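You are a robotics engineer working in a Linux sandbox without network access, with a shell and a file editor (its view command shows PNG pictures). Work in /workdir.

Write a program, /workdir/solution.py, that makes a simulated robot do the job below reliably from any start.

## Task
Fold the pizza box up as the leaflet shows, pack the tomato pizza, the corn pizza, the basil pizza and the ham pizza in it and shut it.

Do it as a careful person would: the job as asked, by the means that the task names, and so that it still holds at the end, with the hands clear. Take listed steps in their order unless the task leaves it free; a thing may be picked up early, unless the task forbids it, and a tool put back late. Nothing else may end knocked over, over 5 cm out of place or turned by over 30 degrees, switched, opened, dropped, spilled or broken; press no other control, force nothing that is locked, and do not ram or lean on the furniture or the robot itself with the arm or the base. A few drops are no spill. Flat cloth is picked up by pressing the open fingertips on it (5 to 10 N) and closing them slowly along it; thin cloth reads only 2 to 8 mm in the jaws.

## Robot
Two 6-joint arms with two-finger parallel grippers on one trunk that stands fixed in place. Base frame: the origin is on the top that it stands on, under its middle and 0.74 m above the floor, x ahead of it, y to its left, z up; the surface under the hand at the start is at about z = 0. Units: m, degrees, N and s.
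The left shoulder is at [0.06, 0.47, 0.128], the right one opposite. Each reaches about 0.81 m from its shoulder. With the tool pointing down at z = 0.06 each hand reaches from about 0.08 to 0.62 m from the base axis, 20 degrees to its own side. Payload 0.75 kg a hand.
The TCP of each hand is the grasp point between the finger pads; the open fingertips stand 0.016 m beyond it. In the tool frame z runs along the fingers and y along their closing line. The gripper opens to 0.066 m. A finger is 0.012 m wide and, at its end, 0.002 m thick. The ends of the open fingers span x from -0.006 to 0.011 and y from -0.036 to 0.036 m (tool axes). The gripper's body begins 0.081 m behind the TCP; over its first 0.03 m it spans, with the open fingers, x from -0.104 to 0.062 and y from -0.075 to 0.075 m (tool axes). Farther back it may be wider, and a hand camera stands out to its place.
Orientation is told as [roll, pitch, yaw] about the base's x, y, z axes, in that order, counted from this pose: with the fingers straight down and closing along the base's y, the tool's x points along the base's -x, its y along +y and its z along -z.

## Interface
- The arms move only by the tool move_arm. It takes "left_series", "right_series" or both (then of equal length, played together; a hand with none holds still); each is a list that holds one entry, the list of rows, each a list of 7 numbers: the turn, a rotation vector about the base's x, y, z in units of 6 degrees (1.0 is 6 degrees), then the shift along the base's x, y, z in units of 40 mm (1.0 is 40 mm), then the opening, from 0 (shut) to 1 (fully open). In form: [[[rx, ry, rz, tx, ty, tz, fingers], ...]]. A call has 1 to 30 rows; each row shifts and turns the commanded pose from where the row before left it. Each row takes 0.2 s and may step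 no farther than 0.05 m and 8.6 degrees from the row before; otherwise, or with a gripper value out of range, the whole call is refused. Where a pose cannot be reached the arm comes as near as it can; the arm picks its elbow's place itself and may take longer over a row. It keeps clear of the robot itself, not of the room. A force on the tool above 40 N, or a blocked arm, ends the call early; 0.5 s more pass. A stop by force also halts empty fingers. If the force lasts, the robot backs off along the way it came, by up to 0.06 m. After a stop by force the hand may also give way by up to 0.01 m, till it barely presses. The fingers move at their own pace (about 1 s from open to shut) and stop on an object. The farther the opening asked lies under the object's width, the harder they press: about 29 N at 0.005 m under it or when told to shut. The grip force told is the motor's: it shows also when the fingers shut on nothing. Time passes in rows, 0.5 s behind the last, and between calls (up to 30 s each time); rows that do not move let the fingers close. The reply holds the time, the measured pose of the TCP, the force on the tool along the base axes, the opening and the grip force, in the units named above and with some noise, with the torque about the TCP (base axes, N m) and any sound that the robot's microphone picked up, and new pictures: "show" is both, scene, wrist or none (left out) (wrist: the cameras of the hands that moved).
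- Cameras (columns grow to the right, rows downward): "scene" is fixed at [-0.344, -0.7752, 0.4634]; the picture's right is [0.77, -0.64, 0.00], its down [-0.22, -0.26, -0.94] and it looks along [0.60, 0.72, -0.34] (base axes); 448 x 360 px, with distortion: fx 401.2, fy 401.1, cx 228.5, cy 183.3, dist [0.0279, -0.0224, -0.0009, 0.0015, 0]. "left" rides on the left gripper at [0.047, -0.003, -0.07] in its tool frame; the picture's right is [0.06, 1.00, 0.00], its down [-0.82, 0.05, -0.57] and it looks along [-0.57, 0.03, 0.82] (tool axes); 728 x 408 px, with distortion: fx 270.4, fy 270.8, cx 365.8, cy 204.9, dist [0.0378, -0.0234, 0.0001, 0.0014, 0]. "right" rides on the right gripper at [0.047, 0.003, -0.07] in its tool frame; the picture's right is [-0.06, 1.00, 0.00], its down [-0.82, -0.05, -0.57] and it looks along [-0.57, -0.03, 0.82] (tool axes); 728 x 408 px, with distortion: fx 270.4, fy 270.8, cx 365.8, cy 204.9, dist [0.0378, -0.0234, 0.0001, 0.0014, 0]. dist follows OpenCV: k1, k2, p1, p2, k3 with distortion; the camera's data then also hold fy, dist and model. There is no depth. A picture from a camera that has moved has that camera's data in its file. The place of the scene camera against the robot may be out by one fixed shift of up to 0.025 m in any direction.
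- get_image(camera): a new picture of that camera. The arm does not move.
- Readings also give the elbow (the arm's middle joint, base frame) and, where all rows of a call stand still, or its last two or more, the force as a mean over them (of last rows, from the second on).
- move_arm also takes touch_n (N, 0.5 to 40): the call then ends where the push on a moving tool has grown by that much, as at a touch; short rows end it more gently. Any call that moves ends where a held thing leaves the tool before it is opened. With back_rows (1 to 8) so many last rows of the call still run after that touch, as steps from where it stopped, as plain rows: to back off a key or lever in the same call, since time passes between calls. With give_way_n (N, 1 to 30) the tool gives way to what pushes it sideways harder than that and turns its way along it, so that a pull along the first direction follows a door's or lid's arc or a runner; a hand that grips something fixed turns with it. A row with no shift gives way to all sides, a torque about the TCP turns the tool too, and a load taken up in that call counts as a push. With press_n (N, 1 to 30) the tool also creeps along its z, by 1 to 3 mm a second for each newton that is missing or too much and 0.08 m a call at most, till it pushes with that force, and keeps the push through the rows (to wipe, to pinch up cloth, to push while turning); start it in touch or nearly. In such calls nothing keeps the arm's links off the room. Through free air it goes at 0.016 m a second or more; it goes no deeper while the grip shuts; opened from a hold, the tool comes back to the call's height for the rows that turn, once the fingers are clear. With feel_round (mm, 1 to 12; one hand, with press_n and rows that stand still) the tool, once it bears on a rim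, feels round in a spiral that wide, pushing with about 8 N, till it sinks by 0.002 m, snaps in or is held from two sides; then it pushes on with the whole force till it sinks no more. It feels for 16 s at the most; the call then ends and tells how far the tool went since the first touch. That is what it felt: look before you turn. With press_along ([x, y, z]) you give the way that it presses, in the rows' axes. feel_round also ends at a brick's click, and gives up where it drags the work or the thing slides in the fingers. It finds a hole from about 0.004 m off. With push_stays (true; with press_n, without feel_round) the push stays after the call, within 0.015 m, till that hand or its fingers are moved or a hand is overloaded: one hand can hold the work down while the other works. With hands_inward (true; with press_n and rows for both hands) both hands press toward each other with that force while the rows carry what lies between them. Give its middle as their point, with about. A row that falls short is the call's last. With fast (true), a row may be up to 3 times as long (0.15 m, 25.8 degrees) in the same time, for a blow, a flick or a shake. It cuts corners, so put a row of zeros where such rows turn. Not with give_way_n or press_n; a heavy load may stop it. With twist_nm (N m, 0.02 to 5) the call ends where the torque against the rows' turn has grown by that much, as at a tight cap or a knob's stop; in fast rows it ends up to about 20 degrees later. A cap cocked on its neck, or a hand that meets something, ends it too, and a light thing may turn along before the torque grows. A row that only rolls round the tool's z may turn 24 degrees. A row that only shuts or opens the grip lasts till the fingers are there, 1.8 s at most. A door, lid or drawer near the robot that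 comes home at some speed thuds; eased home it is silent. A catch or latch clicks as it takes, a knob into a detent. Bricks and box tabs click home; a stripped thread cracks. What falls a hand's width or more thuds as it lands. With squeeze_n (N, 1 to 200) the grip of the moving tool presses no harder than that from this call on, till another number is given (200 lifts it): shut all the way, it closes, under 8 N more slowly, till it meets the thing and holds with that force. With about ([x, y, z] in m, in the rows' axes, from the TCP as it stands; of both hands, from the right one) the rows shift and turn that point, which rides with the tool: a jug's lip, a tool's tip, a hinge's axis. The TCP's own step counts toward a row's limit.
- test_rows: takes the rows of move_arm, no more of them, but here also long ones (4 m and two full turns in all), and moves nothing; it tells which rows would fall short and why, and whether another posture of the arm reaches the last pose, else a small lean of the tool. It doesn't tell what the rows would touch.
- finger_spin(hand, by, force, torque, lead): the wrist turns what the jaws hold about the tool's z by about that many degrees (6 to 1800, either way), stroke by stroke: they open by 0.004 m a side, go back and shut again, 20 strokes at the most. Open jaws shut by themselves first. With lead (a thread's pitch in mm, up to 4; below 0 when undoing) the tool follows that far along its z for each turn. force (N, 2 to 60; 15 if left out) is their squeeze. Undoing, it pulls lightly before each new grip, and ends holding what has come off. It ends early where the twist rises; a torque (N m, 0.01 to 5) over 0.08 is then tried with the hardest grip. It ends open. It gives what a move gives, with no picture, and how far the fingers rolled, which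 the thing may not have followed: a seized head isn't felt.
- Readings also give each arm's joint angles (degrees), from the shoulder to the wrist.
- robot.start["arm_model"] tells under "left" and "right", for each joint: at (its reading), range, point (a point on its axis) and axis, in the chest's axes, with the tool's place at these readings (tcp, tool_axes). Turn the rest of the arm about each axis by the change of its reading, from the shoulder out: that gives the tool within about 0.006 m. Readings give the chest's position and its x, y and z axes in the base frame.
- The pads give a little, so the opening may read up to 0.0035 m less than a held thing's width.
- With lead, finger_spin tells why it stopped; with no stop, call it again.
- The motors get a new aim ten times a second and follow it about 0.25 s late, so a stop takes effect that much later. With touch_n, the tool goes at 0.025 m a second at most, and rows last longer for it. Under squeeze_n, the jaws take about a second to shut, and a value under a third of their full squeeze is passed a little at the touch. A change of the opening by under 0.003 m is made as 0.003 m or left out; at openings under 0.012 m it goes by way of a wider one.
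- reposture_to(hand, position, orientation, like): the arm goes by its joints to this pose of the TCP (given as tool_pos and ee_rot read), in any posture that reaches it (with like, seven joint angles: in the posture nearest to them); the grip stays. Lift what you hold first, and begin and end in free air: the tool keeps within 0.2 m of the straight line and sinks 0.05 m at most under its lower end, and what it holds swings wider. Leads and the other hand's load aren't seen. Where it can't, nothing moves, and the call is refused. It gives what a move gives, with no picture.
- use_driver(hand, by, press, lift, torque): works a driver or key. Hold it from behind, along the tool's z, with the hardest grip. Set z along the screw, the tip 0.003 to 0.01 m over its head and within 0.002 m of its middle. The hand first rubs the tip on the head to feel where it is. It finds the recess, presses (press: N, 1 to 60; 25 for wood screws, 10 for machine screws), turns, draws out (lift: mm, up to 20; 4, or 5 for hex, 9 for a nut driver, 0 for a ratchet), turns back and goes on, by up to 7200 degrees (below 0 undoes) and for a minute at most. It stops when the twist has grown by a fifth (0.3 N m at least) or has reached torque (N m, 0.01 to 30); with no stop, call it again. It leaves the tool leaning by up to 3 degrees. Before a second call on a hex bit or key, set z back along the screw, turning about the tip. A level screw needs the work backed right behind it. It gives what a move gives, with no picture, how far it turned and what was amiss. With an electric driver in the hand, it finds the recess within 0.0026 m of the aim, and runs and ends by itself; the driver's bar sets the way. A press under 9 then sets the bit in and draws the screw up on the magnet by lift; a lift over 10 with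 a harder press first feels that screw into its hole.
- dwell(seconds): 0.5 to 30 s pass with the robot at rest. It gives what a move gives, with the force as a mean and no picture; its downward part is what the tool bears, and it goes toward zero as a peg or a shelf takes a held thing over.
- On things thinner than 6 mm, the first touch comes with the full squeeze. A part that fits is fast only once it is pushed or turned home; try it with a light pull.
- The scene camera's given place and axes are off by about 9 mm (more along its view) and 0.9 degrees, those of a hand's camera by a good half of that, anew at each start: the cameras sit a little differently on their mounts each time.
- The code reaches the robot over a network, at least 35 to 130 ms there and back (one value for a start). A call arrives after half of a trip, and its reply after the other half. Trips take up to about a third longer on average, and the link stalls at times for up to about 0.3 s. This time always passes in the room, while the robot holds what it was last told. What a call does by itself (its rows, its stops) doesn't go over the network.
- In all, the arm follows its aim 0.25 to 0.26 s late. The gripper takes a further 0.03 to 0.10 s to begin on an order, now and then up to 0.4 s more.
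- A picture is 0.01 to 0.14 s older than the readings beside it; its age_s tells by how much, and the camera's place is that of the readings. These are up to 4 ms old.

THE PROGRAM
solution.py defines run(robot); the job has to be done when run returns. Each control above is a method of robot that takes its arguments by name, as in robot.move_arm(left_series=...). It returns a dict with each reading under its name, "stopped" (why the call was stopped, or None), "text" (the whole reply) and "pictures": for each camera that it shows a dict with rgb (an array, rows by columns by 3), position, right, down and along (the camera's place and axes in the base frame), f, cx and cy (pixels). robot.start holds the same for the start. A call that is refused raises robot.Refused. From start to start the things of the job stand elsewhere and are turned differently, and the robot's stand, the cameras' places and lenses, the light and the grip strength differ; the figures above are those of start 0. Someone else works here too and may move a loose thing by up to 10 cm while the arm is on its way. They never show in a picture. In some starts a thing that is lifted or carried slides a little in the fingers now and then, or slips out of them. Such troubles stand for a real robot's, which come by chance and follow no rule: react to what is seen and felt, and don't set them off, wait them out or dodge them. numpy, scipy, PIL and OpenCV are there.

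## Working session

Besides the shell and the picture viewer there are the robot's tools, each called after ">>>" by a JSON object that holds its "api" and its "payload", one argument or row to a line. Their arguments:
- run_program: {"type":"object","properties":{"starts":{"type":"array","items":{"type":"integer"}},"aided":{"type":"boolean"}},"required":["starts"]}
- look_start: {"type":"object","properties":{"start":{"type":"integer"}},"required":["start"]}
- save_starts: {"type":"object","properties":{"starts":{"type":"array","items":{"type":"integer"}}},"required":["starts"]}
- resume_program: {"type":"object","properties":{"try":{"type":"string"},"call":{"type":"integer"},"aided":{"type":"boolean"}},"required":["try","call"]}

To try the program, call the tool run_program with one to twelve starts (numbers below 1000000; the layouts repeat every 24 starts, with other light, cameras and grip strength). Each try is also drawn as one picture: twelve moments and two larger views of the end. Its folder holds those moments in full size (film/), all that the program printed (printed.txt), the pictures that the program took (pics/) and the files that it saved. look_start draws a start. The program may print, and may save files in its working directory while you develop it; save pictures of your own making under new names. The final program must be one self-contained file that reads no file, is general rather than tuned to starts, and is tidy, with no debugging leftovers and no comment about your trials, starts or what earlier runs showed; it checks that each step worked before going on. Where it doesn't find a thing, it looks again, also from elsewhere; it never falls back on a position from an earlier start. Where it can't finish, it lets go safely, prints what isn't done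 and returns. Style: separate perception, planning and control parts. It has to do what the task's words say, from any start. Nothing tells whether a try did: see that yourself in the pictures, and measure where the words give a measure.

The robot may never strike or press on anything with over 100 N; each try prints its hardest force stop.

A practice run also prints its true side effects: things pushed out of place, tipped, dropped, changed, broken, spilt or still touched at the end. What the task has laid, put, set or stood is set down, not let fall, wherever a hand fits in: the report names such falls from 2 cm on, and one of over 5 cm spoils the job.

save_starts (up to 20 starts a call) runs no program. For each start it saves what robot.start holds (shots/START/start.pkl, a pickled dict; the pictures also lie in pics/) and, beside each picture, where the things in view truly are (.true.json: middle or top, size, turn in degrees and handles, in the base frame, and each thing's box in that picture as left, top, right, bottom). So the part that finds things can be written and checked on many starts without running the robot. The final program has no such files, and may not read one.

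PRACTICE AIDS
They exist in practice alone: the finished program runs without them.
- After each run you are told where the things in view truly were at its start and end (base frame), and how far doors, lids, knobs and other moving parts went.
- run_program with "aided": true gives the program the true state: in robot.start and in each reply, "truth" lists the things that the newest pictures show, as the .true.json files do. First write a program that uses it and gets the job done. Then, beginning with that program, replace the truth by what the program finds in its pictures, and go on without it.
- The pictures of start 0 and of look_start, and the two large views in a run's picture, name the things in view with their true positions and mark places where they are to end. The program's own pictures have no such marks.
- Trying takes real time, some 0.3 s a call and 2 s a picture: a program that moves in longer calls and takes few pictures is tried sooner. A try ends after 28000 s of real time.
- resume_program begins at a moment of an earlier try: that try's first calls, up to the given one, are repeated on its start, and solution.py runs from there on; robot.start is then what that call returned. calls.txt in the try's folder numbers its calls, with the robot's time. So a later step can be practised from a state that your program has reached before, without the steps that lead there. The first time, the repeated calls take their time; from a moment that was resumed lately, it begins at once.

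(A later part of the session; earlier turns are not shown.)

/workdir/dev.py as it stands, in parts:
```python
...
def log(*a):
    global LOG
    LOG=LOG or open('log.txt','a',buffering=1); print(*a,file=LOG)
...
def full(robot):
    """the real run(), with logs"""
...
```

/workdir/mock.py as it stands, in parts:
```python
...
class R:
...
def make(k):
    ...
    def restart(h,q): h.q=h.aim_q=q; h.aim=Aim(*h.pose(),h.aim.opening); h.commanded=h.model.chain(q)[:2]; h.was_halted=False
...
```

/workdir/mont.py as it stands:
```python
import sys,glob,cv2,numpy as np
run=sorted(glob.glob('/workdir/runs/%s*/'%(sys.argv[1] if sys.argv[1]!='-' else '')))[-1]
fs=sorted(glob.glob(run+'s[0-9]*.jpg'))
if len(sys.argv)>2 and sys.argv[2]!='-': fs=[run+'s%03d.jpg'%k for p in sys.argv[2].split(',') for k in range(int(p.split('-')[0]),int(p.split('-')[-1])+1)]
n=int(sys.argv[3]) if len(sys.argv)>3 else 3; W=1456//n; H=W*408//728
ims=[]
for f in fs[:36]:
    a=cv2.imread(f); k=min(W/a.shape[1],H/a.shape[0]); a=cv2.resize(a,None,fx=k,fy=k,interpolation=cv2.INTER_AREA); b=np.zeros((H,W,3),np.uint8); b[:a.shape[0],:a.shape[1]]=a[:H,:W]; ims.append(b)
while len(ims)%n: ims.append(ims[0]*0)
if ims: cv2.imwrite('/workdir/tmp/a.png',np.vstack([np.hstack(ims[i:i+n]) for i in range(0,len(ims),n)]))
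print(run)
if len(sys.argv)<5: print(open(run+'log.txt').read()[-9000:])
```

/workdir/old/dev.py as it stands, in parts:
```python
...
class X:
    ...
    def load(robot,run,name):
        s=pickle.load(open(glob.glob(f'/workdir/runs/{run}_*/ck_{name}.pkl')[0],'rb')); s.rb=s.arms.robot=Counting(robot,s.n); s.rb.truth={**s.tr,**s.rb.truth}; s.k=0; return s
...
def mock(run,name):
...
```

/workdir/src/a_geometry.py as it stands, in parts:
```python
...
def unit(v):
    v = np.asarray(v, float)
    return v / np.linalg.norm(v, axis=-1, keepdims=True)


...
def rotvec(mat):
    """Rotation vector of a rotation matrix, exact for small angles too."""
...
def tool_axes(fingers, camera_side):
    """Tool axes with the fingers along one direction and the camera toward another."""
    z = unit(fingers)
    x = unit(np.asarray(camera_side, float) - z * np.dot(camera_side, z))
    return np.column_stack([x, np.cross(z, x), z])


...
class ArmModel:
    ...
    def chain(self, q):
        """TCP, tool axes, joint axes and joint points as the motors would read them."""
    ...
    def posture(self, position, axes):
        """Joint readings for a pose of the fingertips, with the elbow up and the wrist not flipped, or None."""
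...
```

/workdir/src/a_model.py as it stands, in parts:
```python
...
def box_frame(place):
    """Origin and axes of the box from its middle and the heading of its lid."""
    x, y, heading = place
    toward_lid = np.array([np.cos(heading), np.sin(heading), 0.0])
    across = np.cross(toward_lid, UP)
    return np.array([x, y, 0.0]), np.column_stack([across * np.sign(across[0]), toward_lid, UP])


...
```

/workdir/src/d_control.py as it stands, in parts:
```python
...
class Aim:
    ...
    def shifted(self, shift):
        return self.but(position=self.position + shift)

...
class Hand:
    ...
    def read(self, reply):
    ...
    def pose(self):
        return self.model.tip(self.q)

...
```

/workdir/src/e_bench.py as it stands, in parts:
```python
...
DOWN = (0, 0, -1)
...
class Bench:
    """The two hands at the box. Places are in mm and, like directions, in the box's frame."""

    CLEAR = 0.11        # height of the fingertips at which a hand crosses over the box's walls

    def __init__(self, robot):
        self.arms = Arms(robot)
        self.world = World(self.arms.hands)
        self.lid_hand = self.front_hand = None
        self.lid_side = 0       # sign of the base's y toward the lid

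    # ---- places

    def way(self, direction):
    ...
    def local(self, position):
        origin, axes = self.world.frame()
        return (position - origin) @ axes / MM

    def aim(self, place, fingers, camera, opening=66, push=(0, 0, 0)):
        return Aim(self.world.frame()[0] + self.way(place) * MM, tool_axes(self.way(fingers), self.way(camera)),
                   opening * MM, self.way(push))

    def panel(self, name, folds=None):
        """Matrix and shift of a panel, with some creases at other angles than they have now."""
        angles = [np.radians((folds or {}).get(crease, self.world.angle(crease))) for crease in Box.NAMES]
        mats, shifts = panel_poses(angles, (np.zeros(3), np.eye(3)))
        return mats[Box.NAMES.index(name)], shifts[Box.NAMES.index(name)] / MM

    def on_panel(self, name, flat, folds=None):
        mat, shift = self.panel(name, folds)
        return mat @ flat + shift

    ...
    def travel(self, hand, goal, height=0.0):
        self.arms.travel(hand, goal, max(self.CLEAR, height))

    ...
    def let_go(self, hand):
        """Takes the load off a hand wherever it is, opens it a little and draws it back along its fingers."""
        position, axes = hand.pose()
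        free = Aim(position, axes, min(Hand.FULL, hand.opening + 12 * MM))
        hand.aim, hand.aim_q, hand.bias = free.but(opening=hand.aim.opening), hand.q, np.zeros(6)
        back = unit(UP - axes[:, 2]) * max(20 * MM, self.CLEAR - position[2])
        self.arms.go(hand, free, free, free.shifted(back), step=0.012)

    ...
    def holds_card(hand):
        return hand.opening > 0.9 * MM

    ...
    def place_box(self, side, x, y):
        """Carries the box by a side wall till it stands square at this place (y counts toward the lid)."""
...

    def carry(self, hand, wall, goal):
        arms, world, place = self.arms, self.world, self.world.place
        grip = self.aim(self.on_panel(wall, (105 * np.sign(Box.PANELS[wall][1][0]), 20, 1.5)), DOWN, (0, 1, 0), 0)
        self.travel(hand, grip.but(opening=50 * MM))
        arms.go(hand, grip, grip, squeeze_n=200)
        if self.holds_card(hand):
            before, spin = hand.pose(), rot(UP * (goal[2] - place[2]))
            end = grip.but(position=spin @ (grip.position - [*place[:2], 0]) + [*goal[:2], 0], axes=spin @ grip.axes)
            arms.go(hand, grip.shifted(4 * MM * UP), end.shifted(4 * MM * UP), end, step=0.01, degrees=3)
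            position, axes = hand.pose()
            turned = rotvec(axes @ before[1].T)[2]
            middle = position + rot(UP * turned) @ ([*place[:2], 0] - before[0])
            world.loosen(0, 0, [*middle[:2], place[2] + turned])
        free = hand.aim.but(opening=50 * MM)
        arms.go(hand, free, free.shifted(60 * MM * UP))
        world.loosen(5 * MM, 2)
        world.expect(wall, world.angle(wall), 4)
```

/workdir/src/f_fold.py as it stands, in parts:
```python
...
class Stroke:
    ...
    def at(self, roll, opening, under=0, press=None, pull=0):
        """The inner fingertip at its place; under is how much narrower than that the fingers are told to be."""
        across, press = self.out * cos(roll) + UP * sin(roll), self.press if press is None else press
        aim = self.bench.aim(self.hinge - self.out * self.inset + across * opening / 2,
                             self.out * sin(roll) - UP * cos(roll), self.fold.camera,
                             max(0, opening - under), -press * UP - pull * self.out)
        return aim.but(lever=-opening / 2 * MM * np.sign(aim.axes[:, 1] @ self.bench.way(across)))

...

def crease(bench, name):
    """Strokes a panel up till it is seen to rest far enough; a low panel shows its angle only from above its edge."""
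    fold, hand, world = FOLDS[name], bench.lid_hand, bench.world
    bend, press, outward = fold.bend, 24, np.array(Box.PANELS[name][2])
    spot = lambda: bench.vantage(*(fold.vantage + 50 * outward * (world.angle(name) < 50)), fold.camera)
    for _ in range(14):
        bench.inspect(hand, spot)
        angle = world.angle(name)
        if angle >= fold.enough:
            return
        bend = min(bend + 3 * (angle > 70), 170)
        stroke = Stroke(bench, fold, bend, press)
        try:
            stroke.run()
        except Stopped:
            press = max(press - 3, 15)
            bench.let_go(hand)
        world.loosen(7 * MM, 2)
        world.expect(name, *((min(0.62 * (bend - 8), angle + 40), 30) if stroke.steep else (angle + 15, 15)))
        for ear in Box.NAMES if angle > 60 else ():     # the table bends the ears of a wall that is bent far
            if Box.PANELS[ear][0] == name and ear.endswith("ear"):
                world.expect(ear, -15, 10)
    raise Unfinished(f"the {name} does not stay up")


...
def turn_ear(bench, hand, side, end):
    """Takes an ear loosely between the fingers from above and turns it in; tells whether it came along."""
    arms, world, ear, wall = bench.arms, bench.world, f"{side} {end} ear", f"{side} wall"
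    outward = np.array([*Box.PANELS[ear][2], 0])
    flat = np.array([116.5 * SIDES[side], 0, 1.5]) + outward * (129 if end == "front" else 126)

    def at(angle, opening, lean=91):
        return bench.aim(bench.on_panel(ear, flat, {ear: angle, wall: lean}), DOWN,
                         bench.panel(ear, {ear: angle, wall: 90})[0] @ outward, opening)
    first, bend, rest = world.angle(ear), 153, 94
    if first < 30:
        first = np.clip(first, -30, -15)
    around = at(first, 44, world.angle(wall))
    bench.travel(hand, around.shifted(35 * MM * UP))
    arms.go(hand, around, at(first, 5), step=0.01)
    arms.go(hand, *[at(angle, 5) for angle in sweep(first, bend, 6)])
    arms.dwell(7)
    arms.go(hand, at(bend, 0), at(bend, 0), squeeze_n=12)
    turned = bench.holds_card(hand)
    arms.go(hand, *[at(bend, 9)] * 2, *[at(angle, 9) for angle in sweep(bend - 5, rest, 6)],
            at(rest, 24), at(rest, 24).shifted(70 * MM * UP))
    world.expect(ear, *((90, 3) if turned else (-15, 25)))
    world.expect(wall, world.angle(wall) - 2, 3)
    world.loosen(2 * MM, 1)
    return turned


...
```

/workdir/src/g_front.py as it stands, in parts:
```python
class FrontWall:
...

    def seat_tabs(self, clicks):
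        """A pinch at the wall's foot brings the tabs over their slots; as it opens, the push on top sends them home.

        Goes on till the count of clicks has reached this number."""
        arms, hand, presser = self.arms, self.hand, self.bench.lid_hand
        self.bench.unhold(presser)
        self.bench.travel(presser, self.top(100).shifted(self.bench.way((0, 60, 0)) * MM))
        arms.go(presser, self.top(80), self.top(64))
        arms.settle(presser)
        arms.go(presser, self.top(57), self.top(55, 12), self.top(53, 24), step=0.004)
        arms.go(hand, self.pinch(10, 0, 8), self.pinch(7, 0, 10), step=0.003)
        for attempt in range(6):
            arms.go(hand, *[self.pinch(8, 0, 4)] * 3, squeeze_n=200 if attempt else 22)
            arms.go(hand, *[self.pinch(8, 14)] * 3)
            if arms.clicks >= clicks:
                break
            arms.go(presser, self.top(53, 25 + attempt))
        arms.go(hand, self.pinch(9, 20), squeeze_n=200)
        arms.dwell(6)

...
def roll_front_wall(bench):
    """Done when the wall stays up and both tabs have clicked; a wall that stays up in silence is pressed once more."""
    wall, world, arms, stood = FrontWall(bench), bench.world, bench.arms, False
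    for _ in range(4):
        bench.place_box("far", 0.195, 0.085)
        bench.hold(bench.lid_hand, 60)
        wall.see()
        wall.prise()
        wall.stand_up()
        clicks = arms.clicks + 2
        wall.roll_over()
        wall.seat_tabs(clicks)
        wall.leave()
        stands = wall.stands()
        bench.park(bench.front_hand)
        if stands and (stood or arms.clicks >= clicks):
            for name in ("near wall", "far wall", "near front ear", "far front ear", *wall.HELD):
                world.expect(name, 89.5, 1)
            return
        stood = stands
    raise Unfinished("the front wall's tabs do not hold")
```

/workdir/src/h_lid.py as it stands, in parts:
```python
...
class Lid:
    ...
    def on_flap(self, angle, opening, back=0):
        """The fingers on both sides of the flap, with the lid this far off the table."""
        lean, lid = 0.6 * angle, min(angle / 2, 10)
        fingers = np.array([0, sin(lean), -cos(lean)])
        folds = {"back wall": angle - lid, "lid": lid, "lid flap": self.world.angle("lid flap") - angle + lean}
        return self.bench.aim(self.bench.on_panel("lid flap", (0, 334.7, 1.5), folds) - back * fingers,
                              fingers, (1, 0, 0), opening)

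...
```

View /workdir/tmp/a.png

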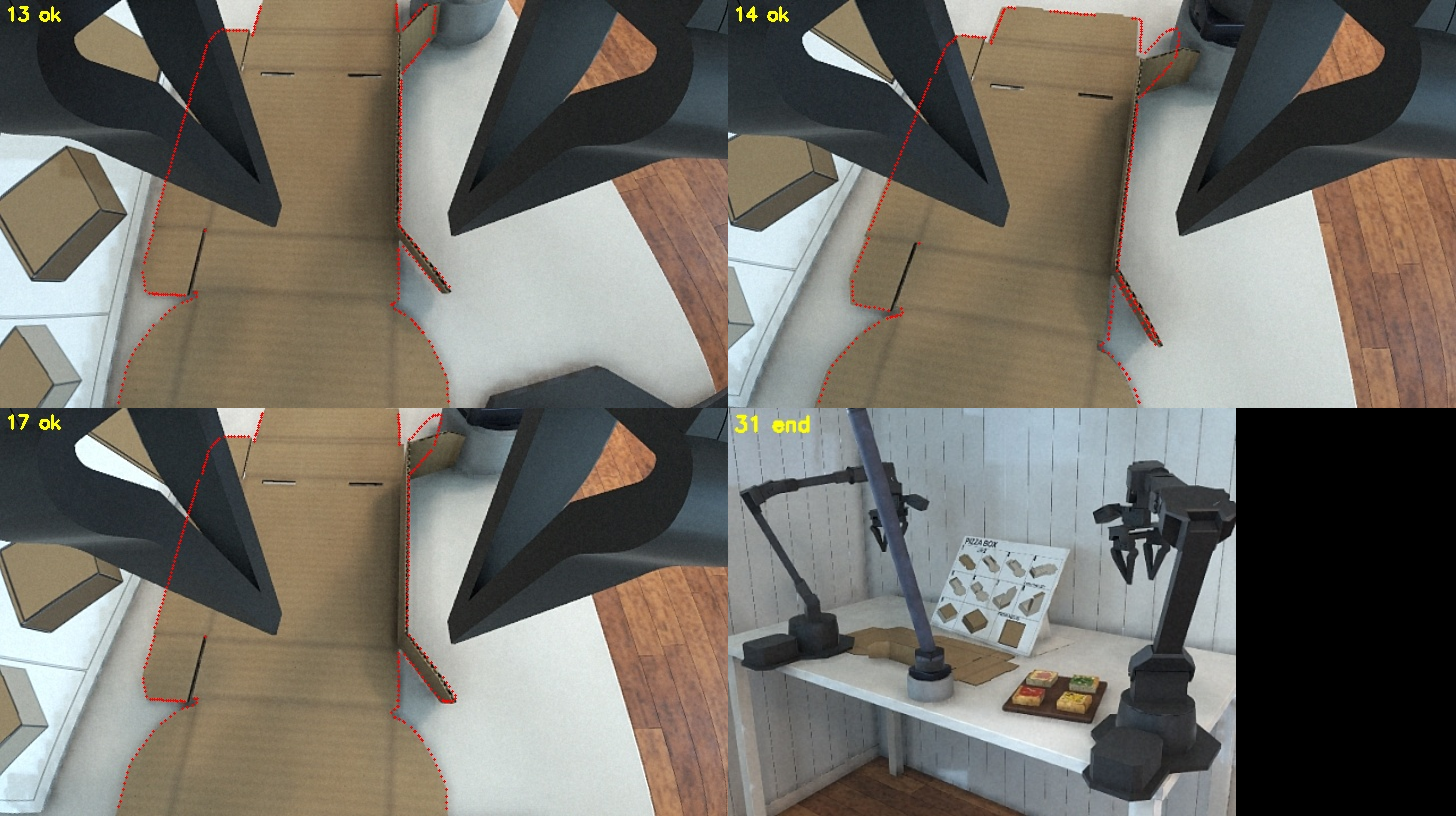

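```bash
cd /workdir && python3 - <<'E'
def sub(f,a,b):
    s=open(f).read(); assert s.count(a)==1,(f,a,s.count(a)); open(f,'w').write(s.replace(a,b))
f='src/e_bench.py'
s=open(f).read(); a=s.index('    def carry(')
s=s[:a]+'''    def way_round_mast(self, goal):
        """Places that lead the box to the goal while its near front ear, which may stand out, clears the mast."""
        ear, places = self.on_panel("near front ear", (-112, -149, 0)) * MM, []
        for place in np.linspace(self.world.place, goal, 6):
            origin, axes = box_frame(place)
            tip = (origin + axes @ ear) * [1, 1, 0]
            places.append(place + unit(tip) * max(0, self.MAST - np.linalg.norm(tip)))
        return places + [goal]

    def carry(self, hand, wall, goal):
        arms, world, place = self.arms, self.world, self.world.place
        grip = self.aim(self.on_panel(wall, (105 * np.sign(Box.PANELS[wall][1][0]), 20, 1.5)), DOWN, (0, 1, 0), 0)

        def with_box_at(x, y, heading):
            spin = rot(UP * (heading - place[2]))
            return grip.but(position=spin @ (grip.position - [*place[:2], 0]) + [x, y, 0], axes=spin @ grip.axes)
        self.travel(hand, grip.but(opening=50 * MM))
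        arms.go(hand, grip, grip, squeeze_n=200)
        if self.holds_card(hand):
            before, way = hand.pose(), [grip] + [with_box_at(*stop) for stop in self.way_round_mast(goal)]
            arms.go(hand, *[aim.shifted(4 * MM * UP) for aim in way], way[-1], step=0.01, degrees=3)
'''+s[s.index('            position, axes = hand.pose()\n            turned'):]
open(f,'w').write(s)
sub(f,'''over the box's walls
''','''over the box's walls
    MAST = 0.068        # radius of the mast's foot, with some room to spare
''')
f='src/f_fold.py'
sub(f,'''        crease(bench, name)
''','''        crease(bench, name)
    bench.place_box("near", 0.195, 0.025)
''')
sub(f,'''    def at(angle, opening, lean=91):
        return bench.aim(bench.on_panel(ear, flat, {ear: angle, wall: lean}), DOWN,
''','''    def at(angle, opening, lean=91):
        off_mast = np.interp(angle, [-30, 45], [0.2, 0]) * (ear == "near front ear")
        return bench.aim(bench.on_panel(ear, flat, {ear: angle, wall: lean}), (-off_mast, 0, -1),
''')
E
python3 mock.py | tail -5
cat > margins.py <<'E'
import sys; sys.path.insert(0,'/workdir')
import mock,dev,pickle; from dev import *
out=[]
for k in (0,1):
    b=mock.make(k); b.where=[]; mv=b.arms.move
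    def move(ways,**o):
        n=len(b.qs); mv(ways,**o); fr=[f.name for f in traceback.extract_stack() if '/src/' in f.filename and f.name not in('go','move','track')]; b.where+=['/'.join(dict.fromkeys(fr[1:]))]*(len(b.qs)-n)
    b.arms.move=move
    for b.step,(what,step) in enumerate(STEPS): step(b)
    last={}
    for (w,st,q,a),wh in zip(b.qs,b.where):
        h=b.lid_hand if w=='L' else b.front_hand; l=last.get(w)
        if st==0 or (l is not None and np.abs(q-l).max()<7): continue
        p,m,_,pts=h.model.chain(np.radians(q)); body=p-.11*m[:,2]
        for name,c,r in (('mast',np.zeros(3),.2),('sh',h.model.shoulder,.27)):
            d=(c-body)*[1,1,0]
            if np.linalg.norm(d)<r: out.append((k,h.name,st,wh,name,np.radians(q),unit(d),b.local(a.position).round())); last[w]=q
pickle.dump(out,open('/workdir/tmp/margins.pkl','wb')); print(len(out))
E
python3 margins.py
cat > solution.py <<'E'
import sys; sys.path.insert(0,'/workdir')
import dev; from dev import *
def run(robot):
    b=Bench(robot); A=b.arms; res={}
    for h in A.hands.values():
        s=np.sign(h.model.shoulder[1]); A.restart(h,h.model.posture(np.array([.24,.36*s,.25]),tool_axes(DOWN,[-.3,s,0])))
    for k,name,st,wh,part,q,d,loc in pickle.load(open('/workdir/tmp/margins.pkl','rb')):
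        h=A.hands[name]; p,m=h.model.chain(q)[:2]; way=[]
        for sh in (.25,.5,.75,1):
            pp,mm=h.model.chain(h.aim_q+(q-h.aim_q)*sh)[:2]; way.append((h.commanded[0]+(p-d*.06+.03*UP-h.commanded[0])*sh,mm))
        way+=[(p+d*x*MM,m) for x in (-30,-8,0,8,16,24)]
        rows=[[*map(float,np.degrees(rotvec(mm@b0[1].T))/6),*map(float,(pp-b0[0])/.04),1] for b0,(pp,mm) in zip([h.commanded]+way,way)]
        t=robot.test_rows(**{name+'_series':[rows]})['text']; r=re.search(r'short: row ([\d, ]+)',t)
        bad=[int(x) for x in re.findall(r'\d+',r[1])] if r else []
        if 10 in bad:
            first=10
            while first-1 in bad: first-=1
            res.setdefault((k,name,st,wh,part),[]).append((([-99]*4+[-30,-8,0,8,16,24])[first-1],tuple(int(v) for v in loc),'body' in t))
    for key,v in res.items(): dev.log(key,len(v),min(v))
E
```

```text
987
```

>>> {"api": "run_program", "payload": {
  "starts": [0]
}}

```text
start 0: the program ran to its end; ended at 46 s after 989 calls; force stops 0; side effects: none; picture: runs/101_start0/film.png
truly, at the start (base frame, m): pizza box middle [0.188, 0.071, 0.002], turned 29.0 degrees; tomato pizza middle [0.112, -0.203, 0.021], turned -85.0 degrees; pizza box inside top [0.187, 0.072, 0.003], turned 29.0 degrees; corn pizza middle [0.115, -0.297, 0.021], turned -2.0 degrees; basil pizza middle [0.219, -0.292, 0.021], turned 94.0 degrees; ham pizza middle [0.215, -0.198, 0.021], turned 179.0 degrees; pizza box right lid wing middle [0.164, 0.322, 0.002], turned to 0.0 degrees (shut 90.0, open 0.0); wooden serving board middle [0.165, -0.247, 0.006], turned -88.0 degrees; pizza box right back ear middle [0.229, 0.227, 0.002], turned to 0.0 degrees (shut 90.0, open 0.0); leaflet middle [0.462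, 0.102, 0.133], turned -88.0 degrees
truly, at the end (base frame, m): pizza box middle [0.188, 0.071, 0.002], turned 29.0 degrees; tomato pizza middle [0.112, -0.203, 0.021], turned -85.0 degrees; pizza box inside top [0.187, 0.072, 0.003], turned 29.0 degrees; corn pizza middle [0.115, -0.297, 0.021], turned -2.0 degrees; basil pizza middle [0.219, -0.292, 0.021], turned 94.0 degrees; ham pizza middle [0.215, -0.198, 0.021], turned 179.0 degrees; pizza box right lid wing middle [0.164, 0.322, 0.002], turned to 0.0 degrees (shut 90.0, open 0.0); wooden serving board middle [0.165, -0.247, 0.006], turned -88.0 degrees; pizza box right back ear middle [0.229, 0.227, 0.002], turned to 0.0 degrees (shut 90.0, open 0.0); pizza box lid middle [0.077, 0.27, 0.002], turned to 0.0 degrees (shut 90.0, open 0.0); pizza box back wall middle [0.131, 0.173, 0.002], turned to -0.0 degrees (shut 90.0, open 0.0); pizza box lid flap middle [0.025, 0.364, 0.002], turned to 0.0 degrees (shut 90.0, open 0.0); pizza box right side middle [0.285, 0.125, 0.002], turned to 0.0 degrees (shut 90.0, open 0.0); pizza box inner wall middle [0.272, -0.081, 0.002], turned to 0.0 degrees (shut 90.0, open 0.0); leaflet middle [0.462, 0.102, 0.133], turned -88.0 degrees; pizza box left front ear middle [0.148, -0.086, 0.002], turned to -0.0 degrees (shut 90.0, open 0.0)
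truly, parts that move: pizza box right lid wing turns from 90 (shut) to 0 (open) degrees: 0 at the start, 0 to 0 on the way, 0 at the end; pizza box right back ear turns from 90 (shut) to 0 (open) degrees: 0 at the start, 0 to 0 on the way, 0 at the end; pizza box lid turns from 90 (shut) to 0 (open) degrees: 0 at the start, 0 to 0 on the way, 0 at the end; pizza box back wall turns from 90 (shut) to 0 (open) degrees: -0 at the start, -0 to -0 on the way, -0 at the end; pizza box lid flap turns from 90 (shut) to 0 (open) degrees: 0 at the start, 0 to 0 on the way, 0 at the end; pizza box right side turns from 90 (shut) to 0 (open) degrees: 0 at the start, 0 to 0 on the way, 0 at the end; pizza box left lid wing turns from 90 (shut) to 0 (open) degrees: 0 at the start, 0 to 0 on the way, 0 at the end; pizza box right front ear turns from 90 (shut) to 0 (open) degrees: -0 at the start, -0 to -0 on the way, -0 at the end
```

```bash
cd /workdir && cut -c1-200 runs/101_start0/log.txt
```

```text
(0, 'right', 2, 'fold_ears/turn_ear', 'mast') 2 (16, (-91, -39, 32), True)
(0, 'left', 5, 'place_box/carry', 'mast') 1 (24, (-87, 20, 24), True)
(0, 'left', 7, 'lift', 'sh') 1 (16, (0, 319, 21), True)
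(1, 'left', 2, 'fold_ears/turn_ear', 'mast') 2 (16, (-91, -39, 32), True)
(1, 'right', 5, 'place_box/carry', 'mast') 1 (24, (-87, 20, 24), True)
(1, 'right', 7, 'lift', 'sh') 1 (16, (0, 319, 21), True)
```

```bash
cd /workdir && python3 - <<'E'
def sub(f,a,b):
    s=open(f).read(); assert s.count(a)==1,(f,a,s.count(a)); open(f,'w').write(s.replace(a,b))
f='src/f_fold.py'
s=open(f).read(); a=s.index('    def at(angle, opening, lean=91):'); b=s.index('    first, bend, rest =')
s=s[:a]+'''    def at(angle, opening, lean=91):
        along = bench.panel(ear, {ear: angle, wall: 90})[0] @ outward
        off_mast = np.array([np.interp(angle, [-30, 45], [0.2, 0]), 0, 0]) + np.interp(angle, [45, 120], [0, 0.12]) * along
        return bench.aim(bench.on_panel(ear, flat, {ear: angle, wall: lean}),
                         DOWN - off_mast * (ear == "near front ear"), along, opening)
'''+s[b:]
open(f,'w').write(s)
sub('src/h_lid.py','(0, 334.7, 1.5)','(18, 334.7, 1.5)')
E
python3 mock.py | tail -3; for s in 54 61 49; do grep -A12 "^## 9" runs/100_start$s/log.txt | grep "look\|snap" | cut -c1-170; done; python3 mont.py 100_start54 $(ls runs/100_start54/s0*.jpg | tail -3 | sed 's/.*s0*\([0-9]*\).jpg/\1/' | tr '\n' ',' | sed 's/,$//') 2 q
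```

```text
 look 71 c632 L  [190 -20] 1 err [0 1 0] 1 FW=88/90 wt=90/78 iw=90/101 lid=8 lf=78 nw=89 nfe=90 nbe=90 fw=89 ffe=90 
 look 72 c634 F  [190 -20] 1 err [0 1 0] 1 FW=88/90 wt=90/78 iw=90/101 lid=8 lf=78 nfe=90 nwg=89 fw=89 ffe=90 fwg=87 
 look 73 c649 F  [190 -18] 1 err [0 1 0] 1 FW=89 wt=90/78 iw=90/101 BW=90 lid=69 lf=96/91 nfe=90 nwg=89 ffe=90 fwg=87 
 look 74 c662 L  [189 -17] 1 err [1 1 0] 1 FW=89 wt=90/78 iw=90/101 BW=88 lid=88/92 lf=89 nfe=90 nbe=90 ffe=90 fbe=90 
   snap 75 end fbe=89 BW=87 wt=78 nbe=89 FW=90 iw=101 lf=88 lid=92 fwg=88 fw=90 err [1 1 0] 1
 look 73 c649 L  [190 -15] 1 err [-2  2  0] -0 FW=89 wt=90/78 iw=90/101 lid=10/7 lf=79 nw=89 nfe=90 nbe=89 fw=89 ffe=90 
 look 74 c651 F  [190 -16] 1 err [-2  1  0] -0 FW=89 wt=90/78 iw=90/101 lid=10/7 lf=79 nw=89 nfe=90 nwg=90 ffe=90 fwg=86 
 look 75 c666 F  [189 -13] 1 err [0 1 0] 1 FW=89 wt=90/78 iw=90/101 BW=89 lid=71/69 lf=96/92 nfe=90 nwg=90 ffe=90 fwg=86 
 look 76 c679 L  [190  -8] 1 err [-1  3  0] 1 FW=89 wt=90/78 iw=90/101 BW=88 lid=88/93 lf=89/87 nfe=90 ffe=90 fbe=89/91 
   snap 77 end fbe=91 wt=78 BW=88 FW=90 iw=101 lf=87 lid=93 fwg=88 fw=90 nwg=90 err [-1  3  0] 1
 look 69 c664 L  [183 -20] 2 err [2 0 0] 1 FW=88/90 wt=90/80 iw=90/99 BW=39/41 lf=84/82 nw=89 nfe=90 nbe=90 fw=89 ffe=90 
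 look 70 c666 F  [183 -21] 2 err [ 2 -1  0] 1 FW=89 wt=90/80 iw=90/99 lid=9/7 lf=84/82 nw=89 nfe=90 nwg=85 ffe=90 fwg=86 
 look 71 c680 F  [182 -19] 2 err [ 3 -1  0] 1 FW=89 wt=90/80 iw=90/99 BW=90 lid=68 lf=96/90 nfe=90 nwg=85/87 ffe=90 fwg=86 
 look 72 c693 L  [183 -15] 2 err [ 2 -1  0] 1 FW=88/90 wt=90/80 iw=90/100 BW=89 lid=90/92 lf=89 nfe=90 nbe=90 ffe=90 fbe=89/91 
   snap 73 end fbe=91 BW=90 wt=80 FW=90 iw=100 lf=88 lid=92 fwg=88 fw=90 err [ 2 -1  0] 1
/workdir/runs/100_start54/
```

View /workdir/tmp/a.png

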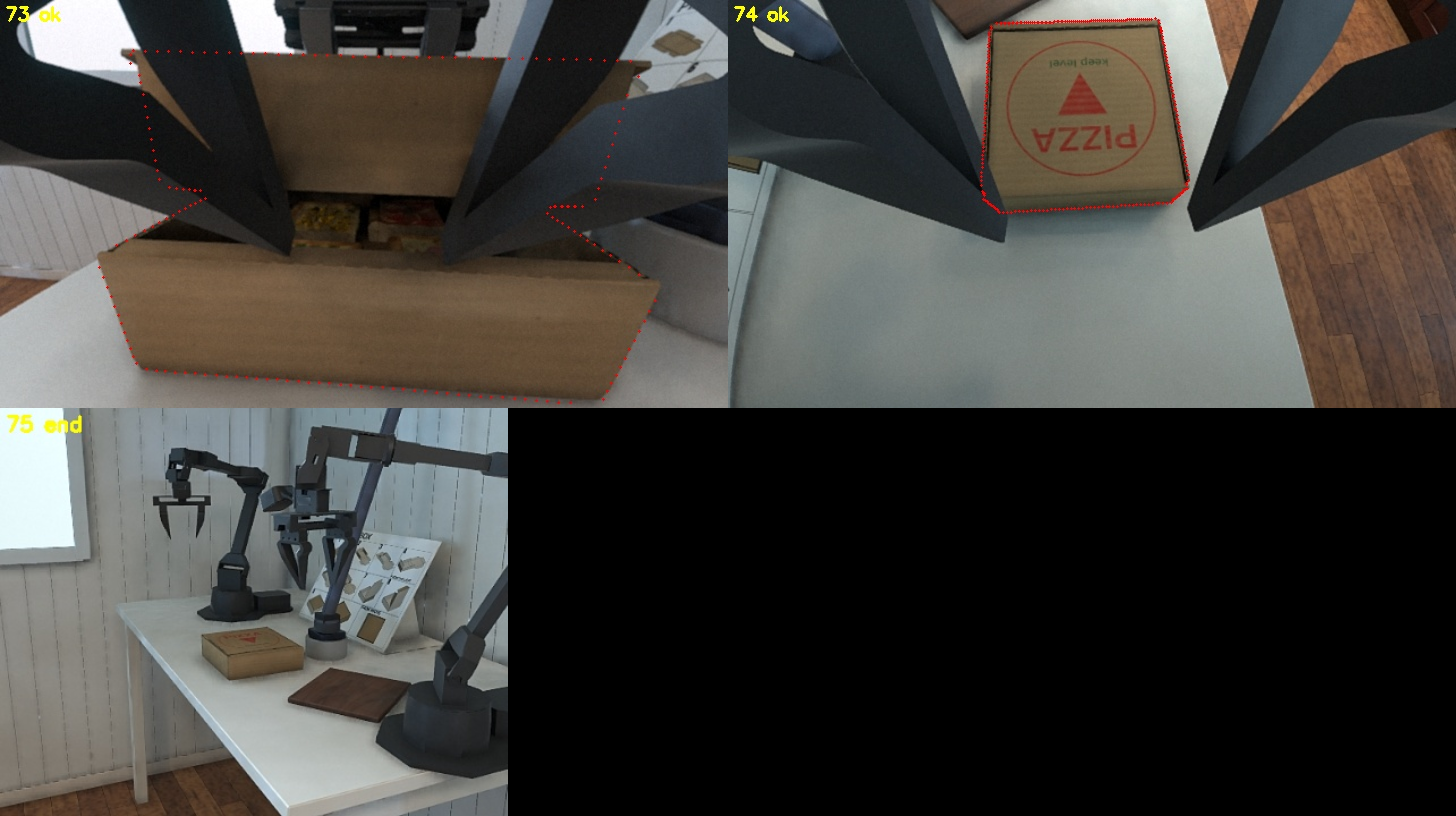

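```bash
cd /workdir && python3 - <<'E'
def sub(f,a,b):
    s=open(f).read(); assert s.count(a)==1,(f,a,s.count(a)); open(f,'w').write(s.replace(a,b))
f='src/g_front.py'
sub(f,'''    def seat_tabs(self, clicks):
        """A pinch at the wall's foot brings the tabs over their slots; as it opens, the push on top sends them home.

        Goes on till the count of clicks has reached this number."""''','''    def seat_tabs(self):
        """A pinch at the wall's foot brings the tabs over their slots; as it opens, the push on top sends them deeper."""''')
sub(f,'''            if arms.clicks >= clicks:
                break
''','')
sub(f,'wall.seat_tabs(clicks)','wall.seat_tabs()')
E
python3 mock.py | tail -3; cat > solution.py <<'E'
import sys; sys.path.insert(0,'/workdir')
import dev
def run(robot): dev.full(robot)
E
```

```text
(no output)
```

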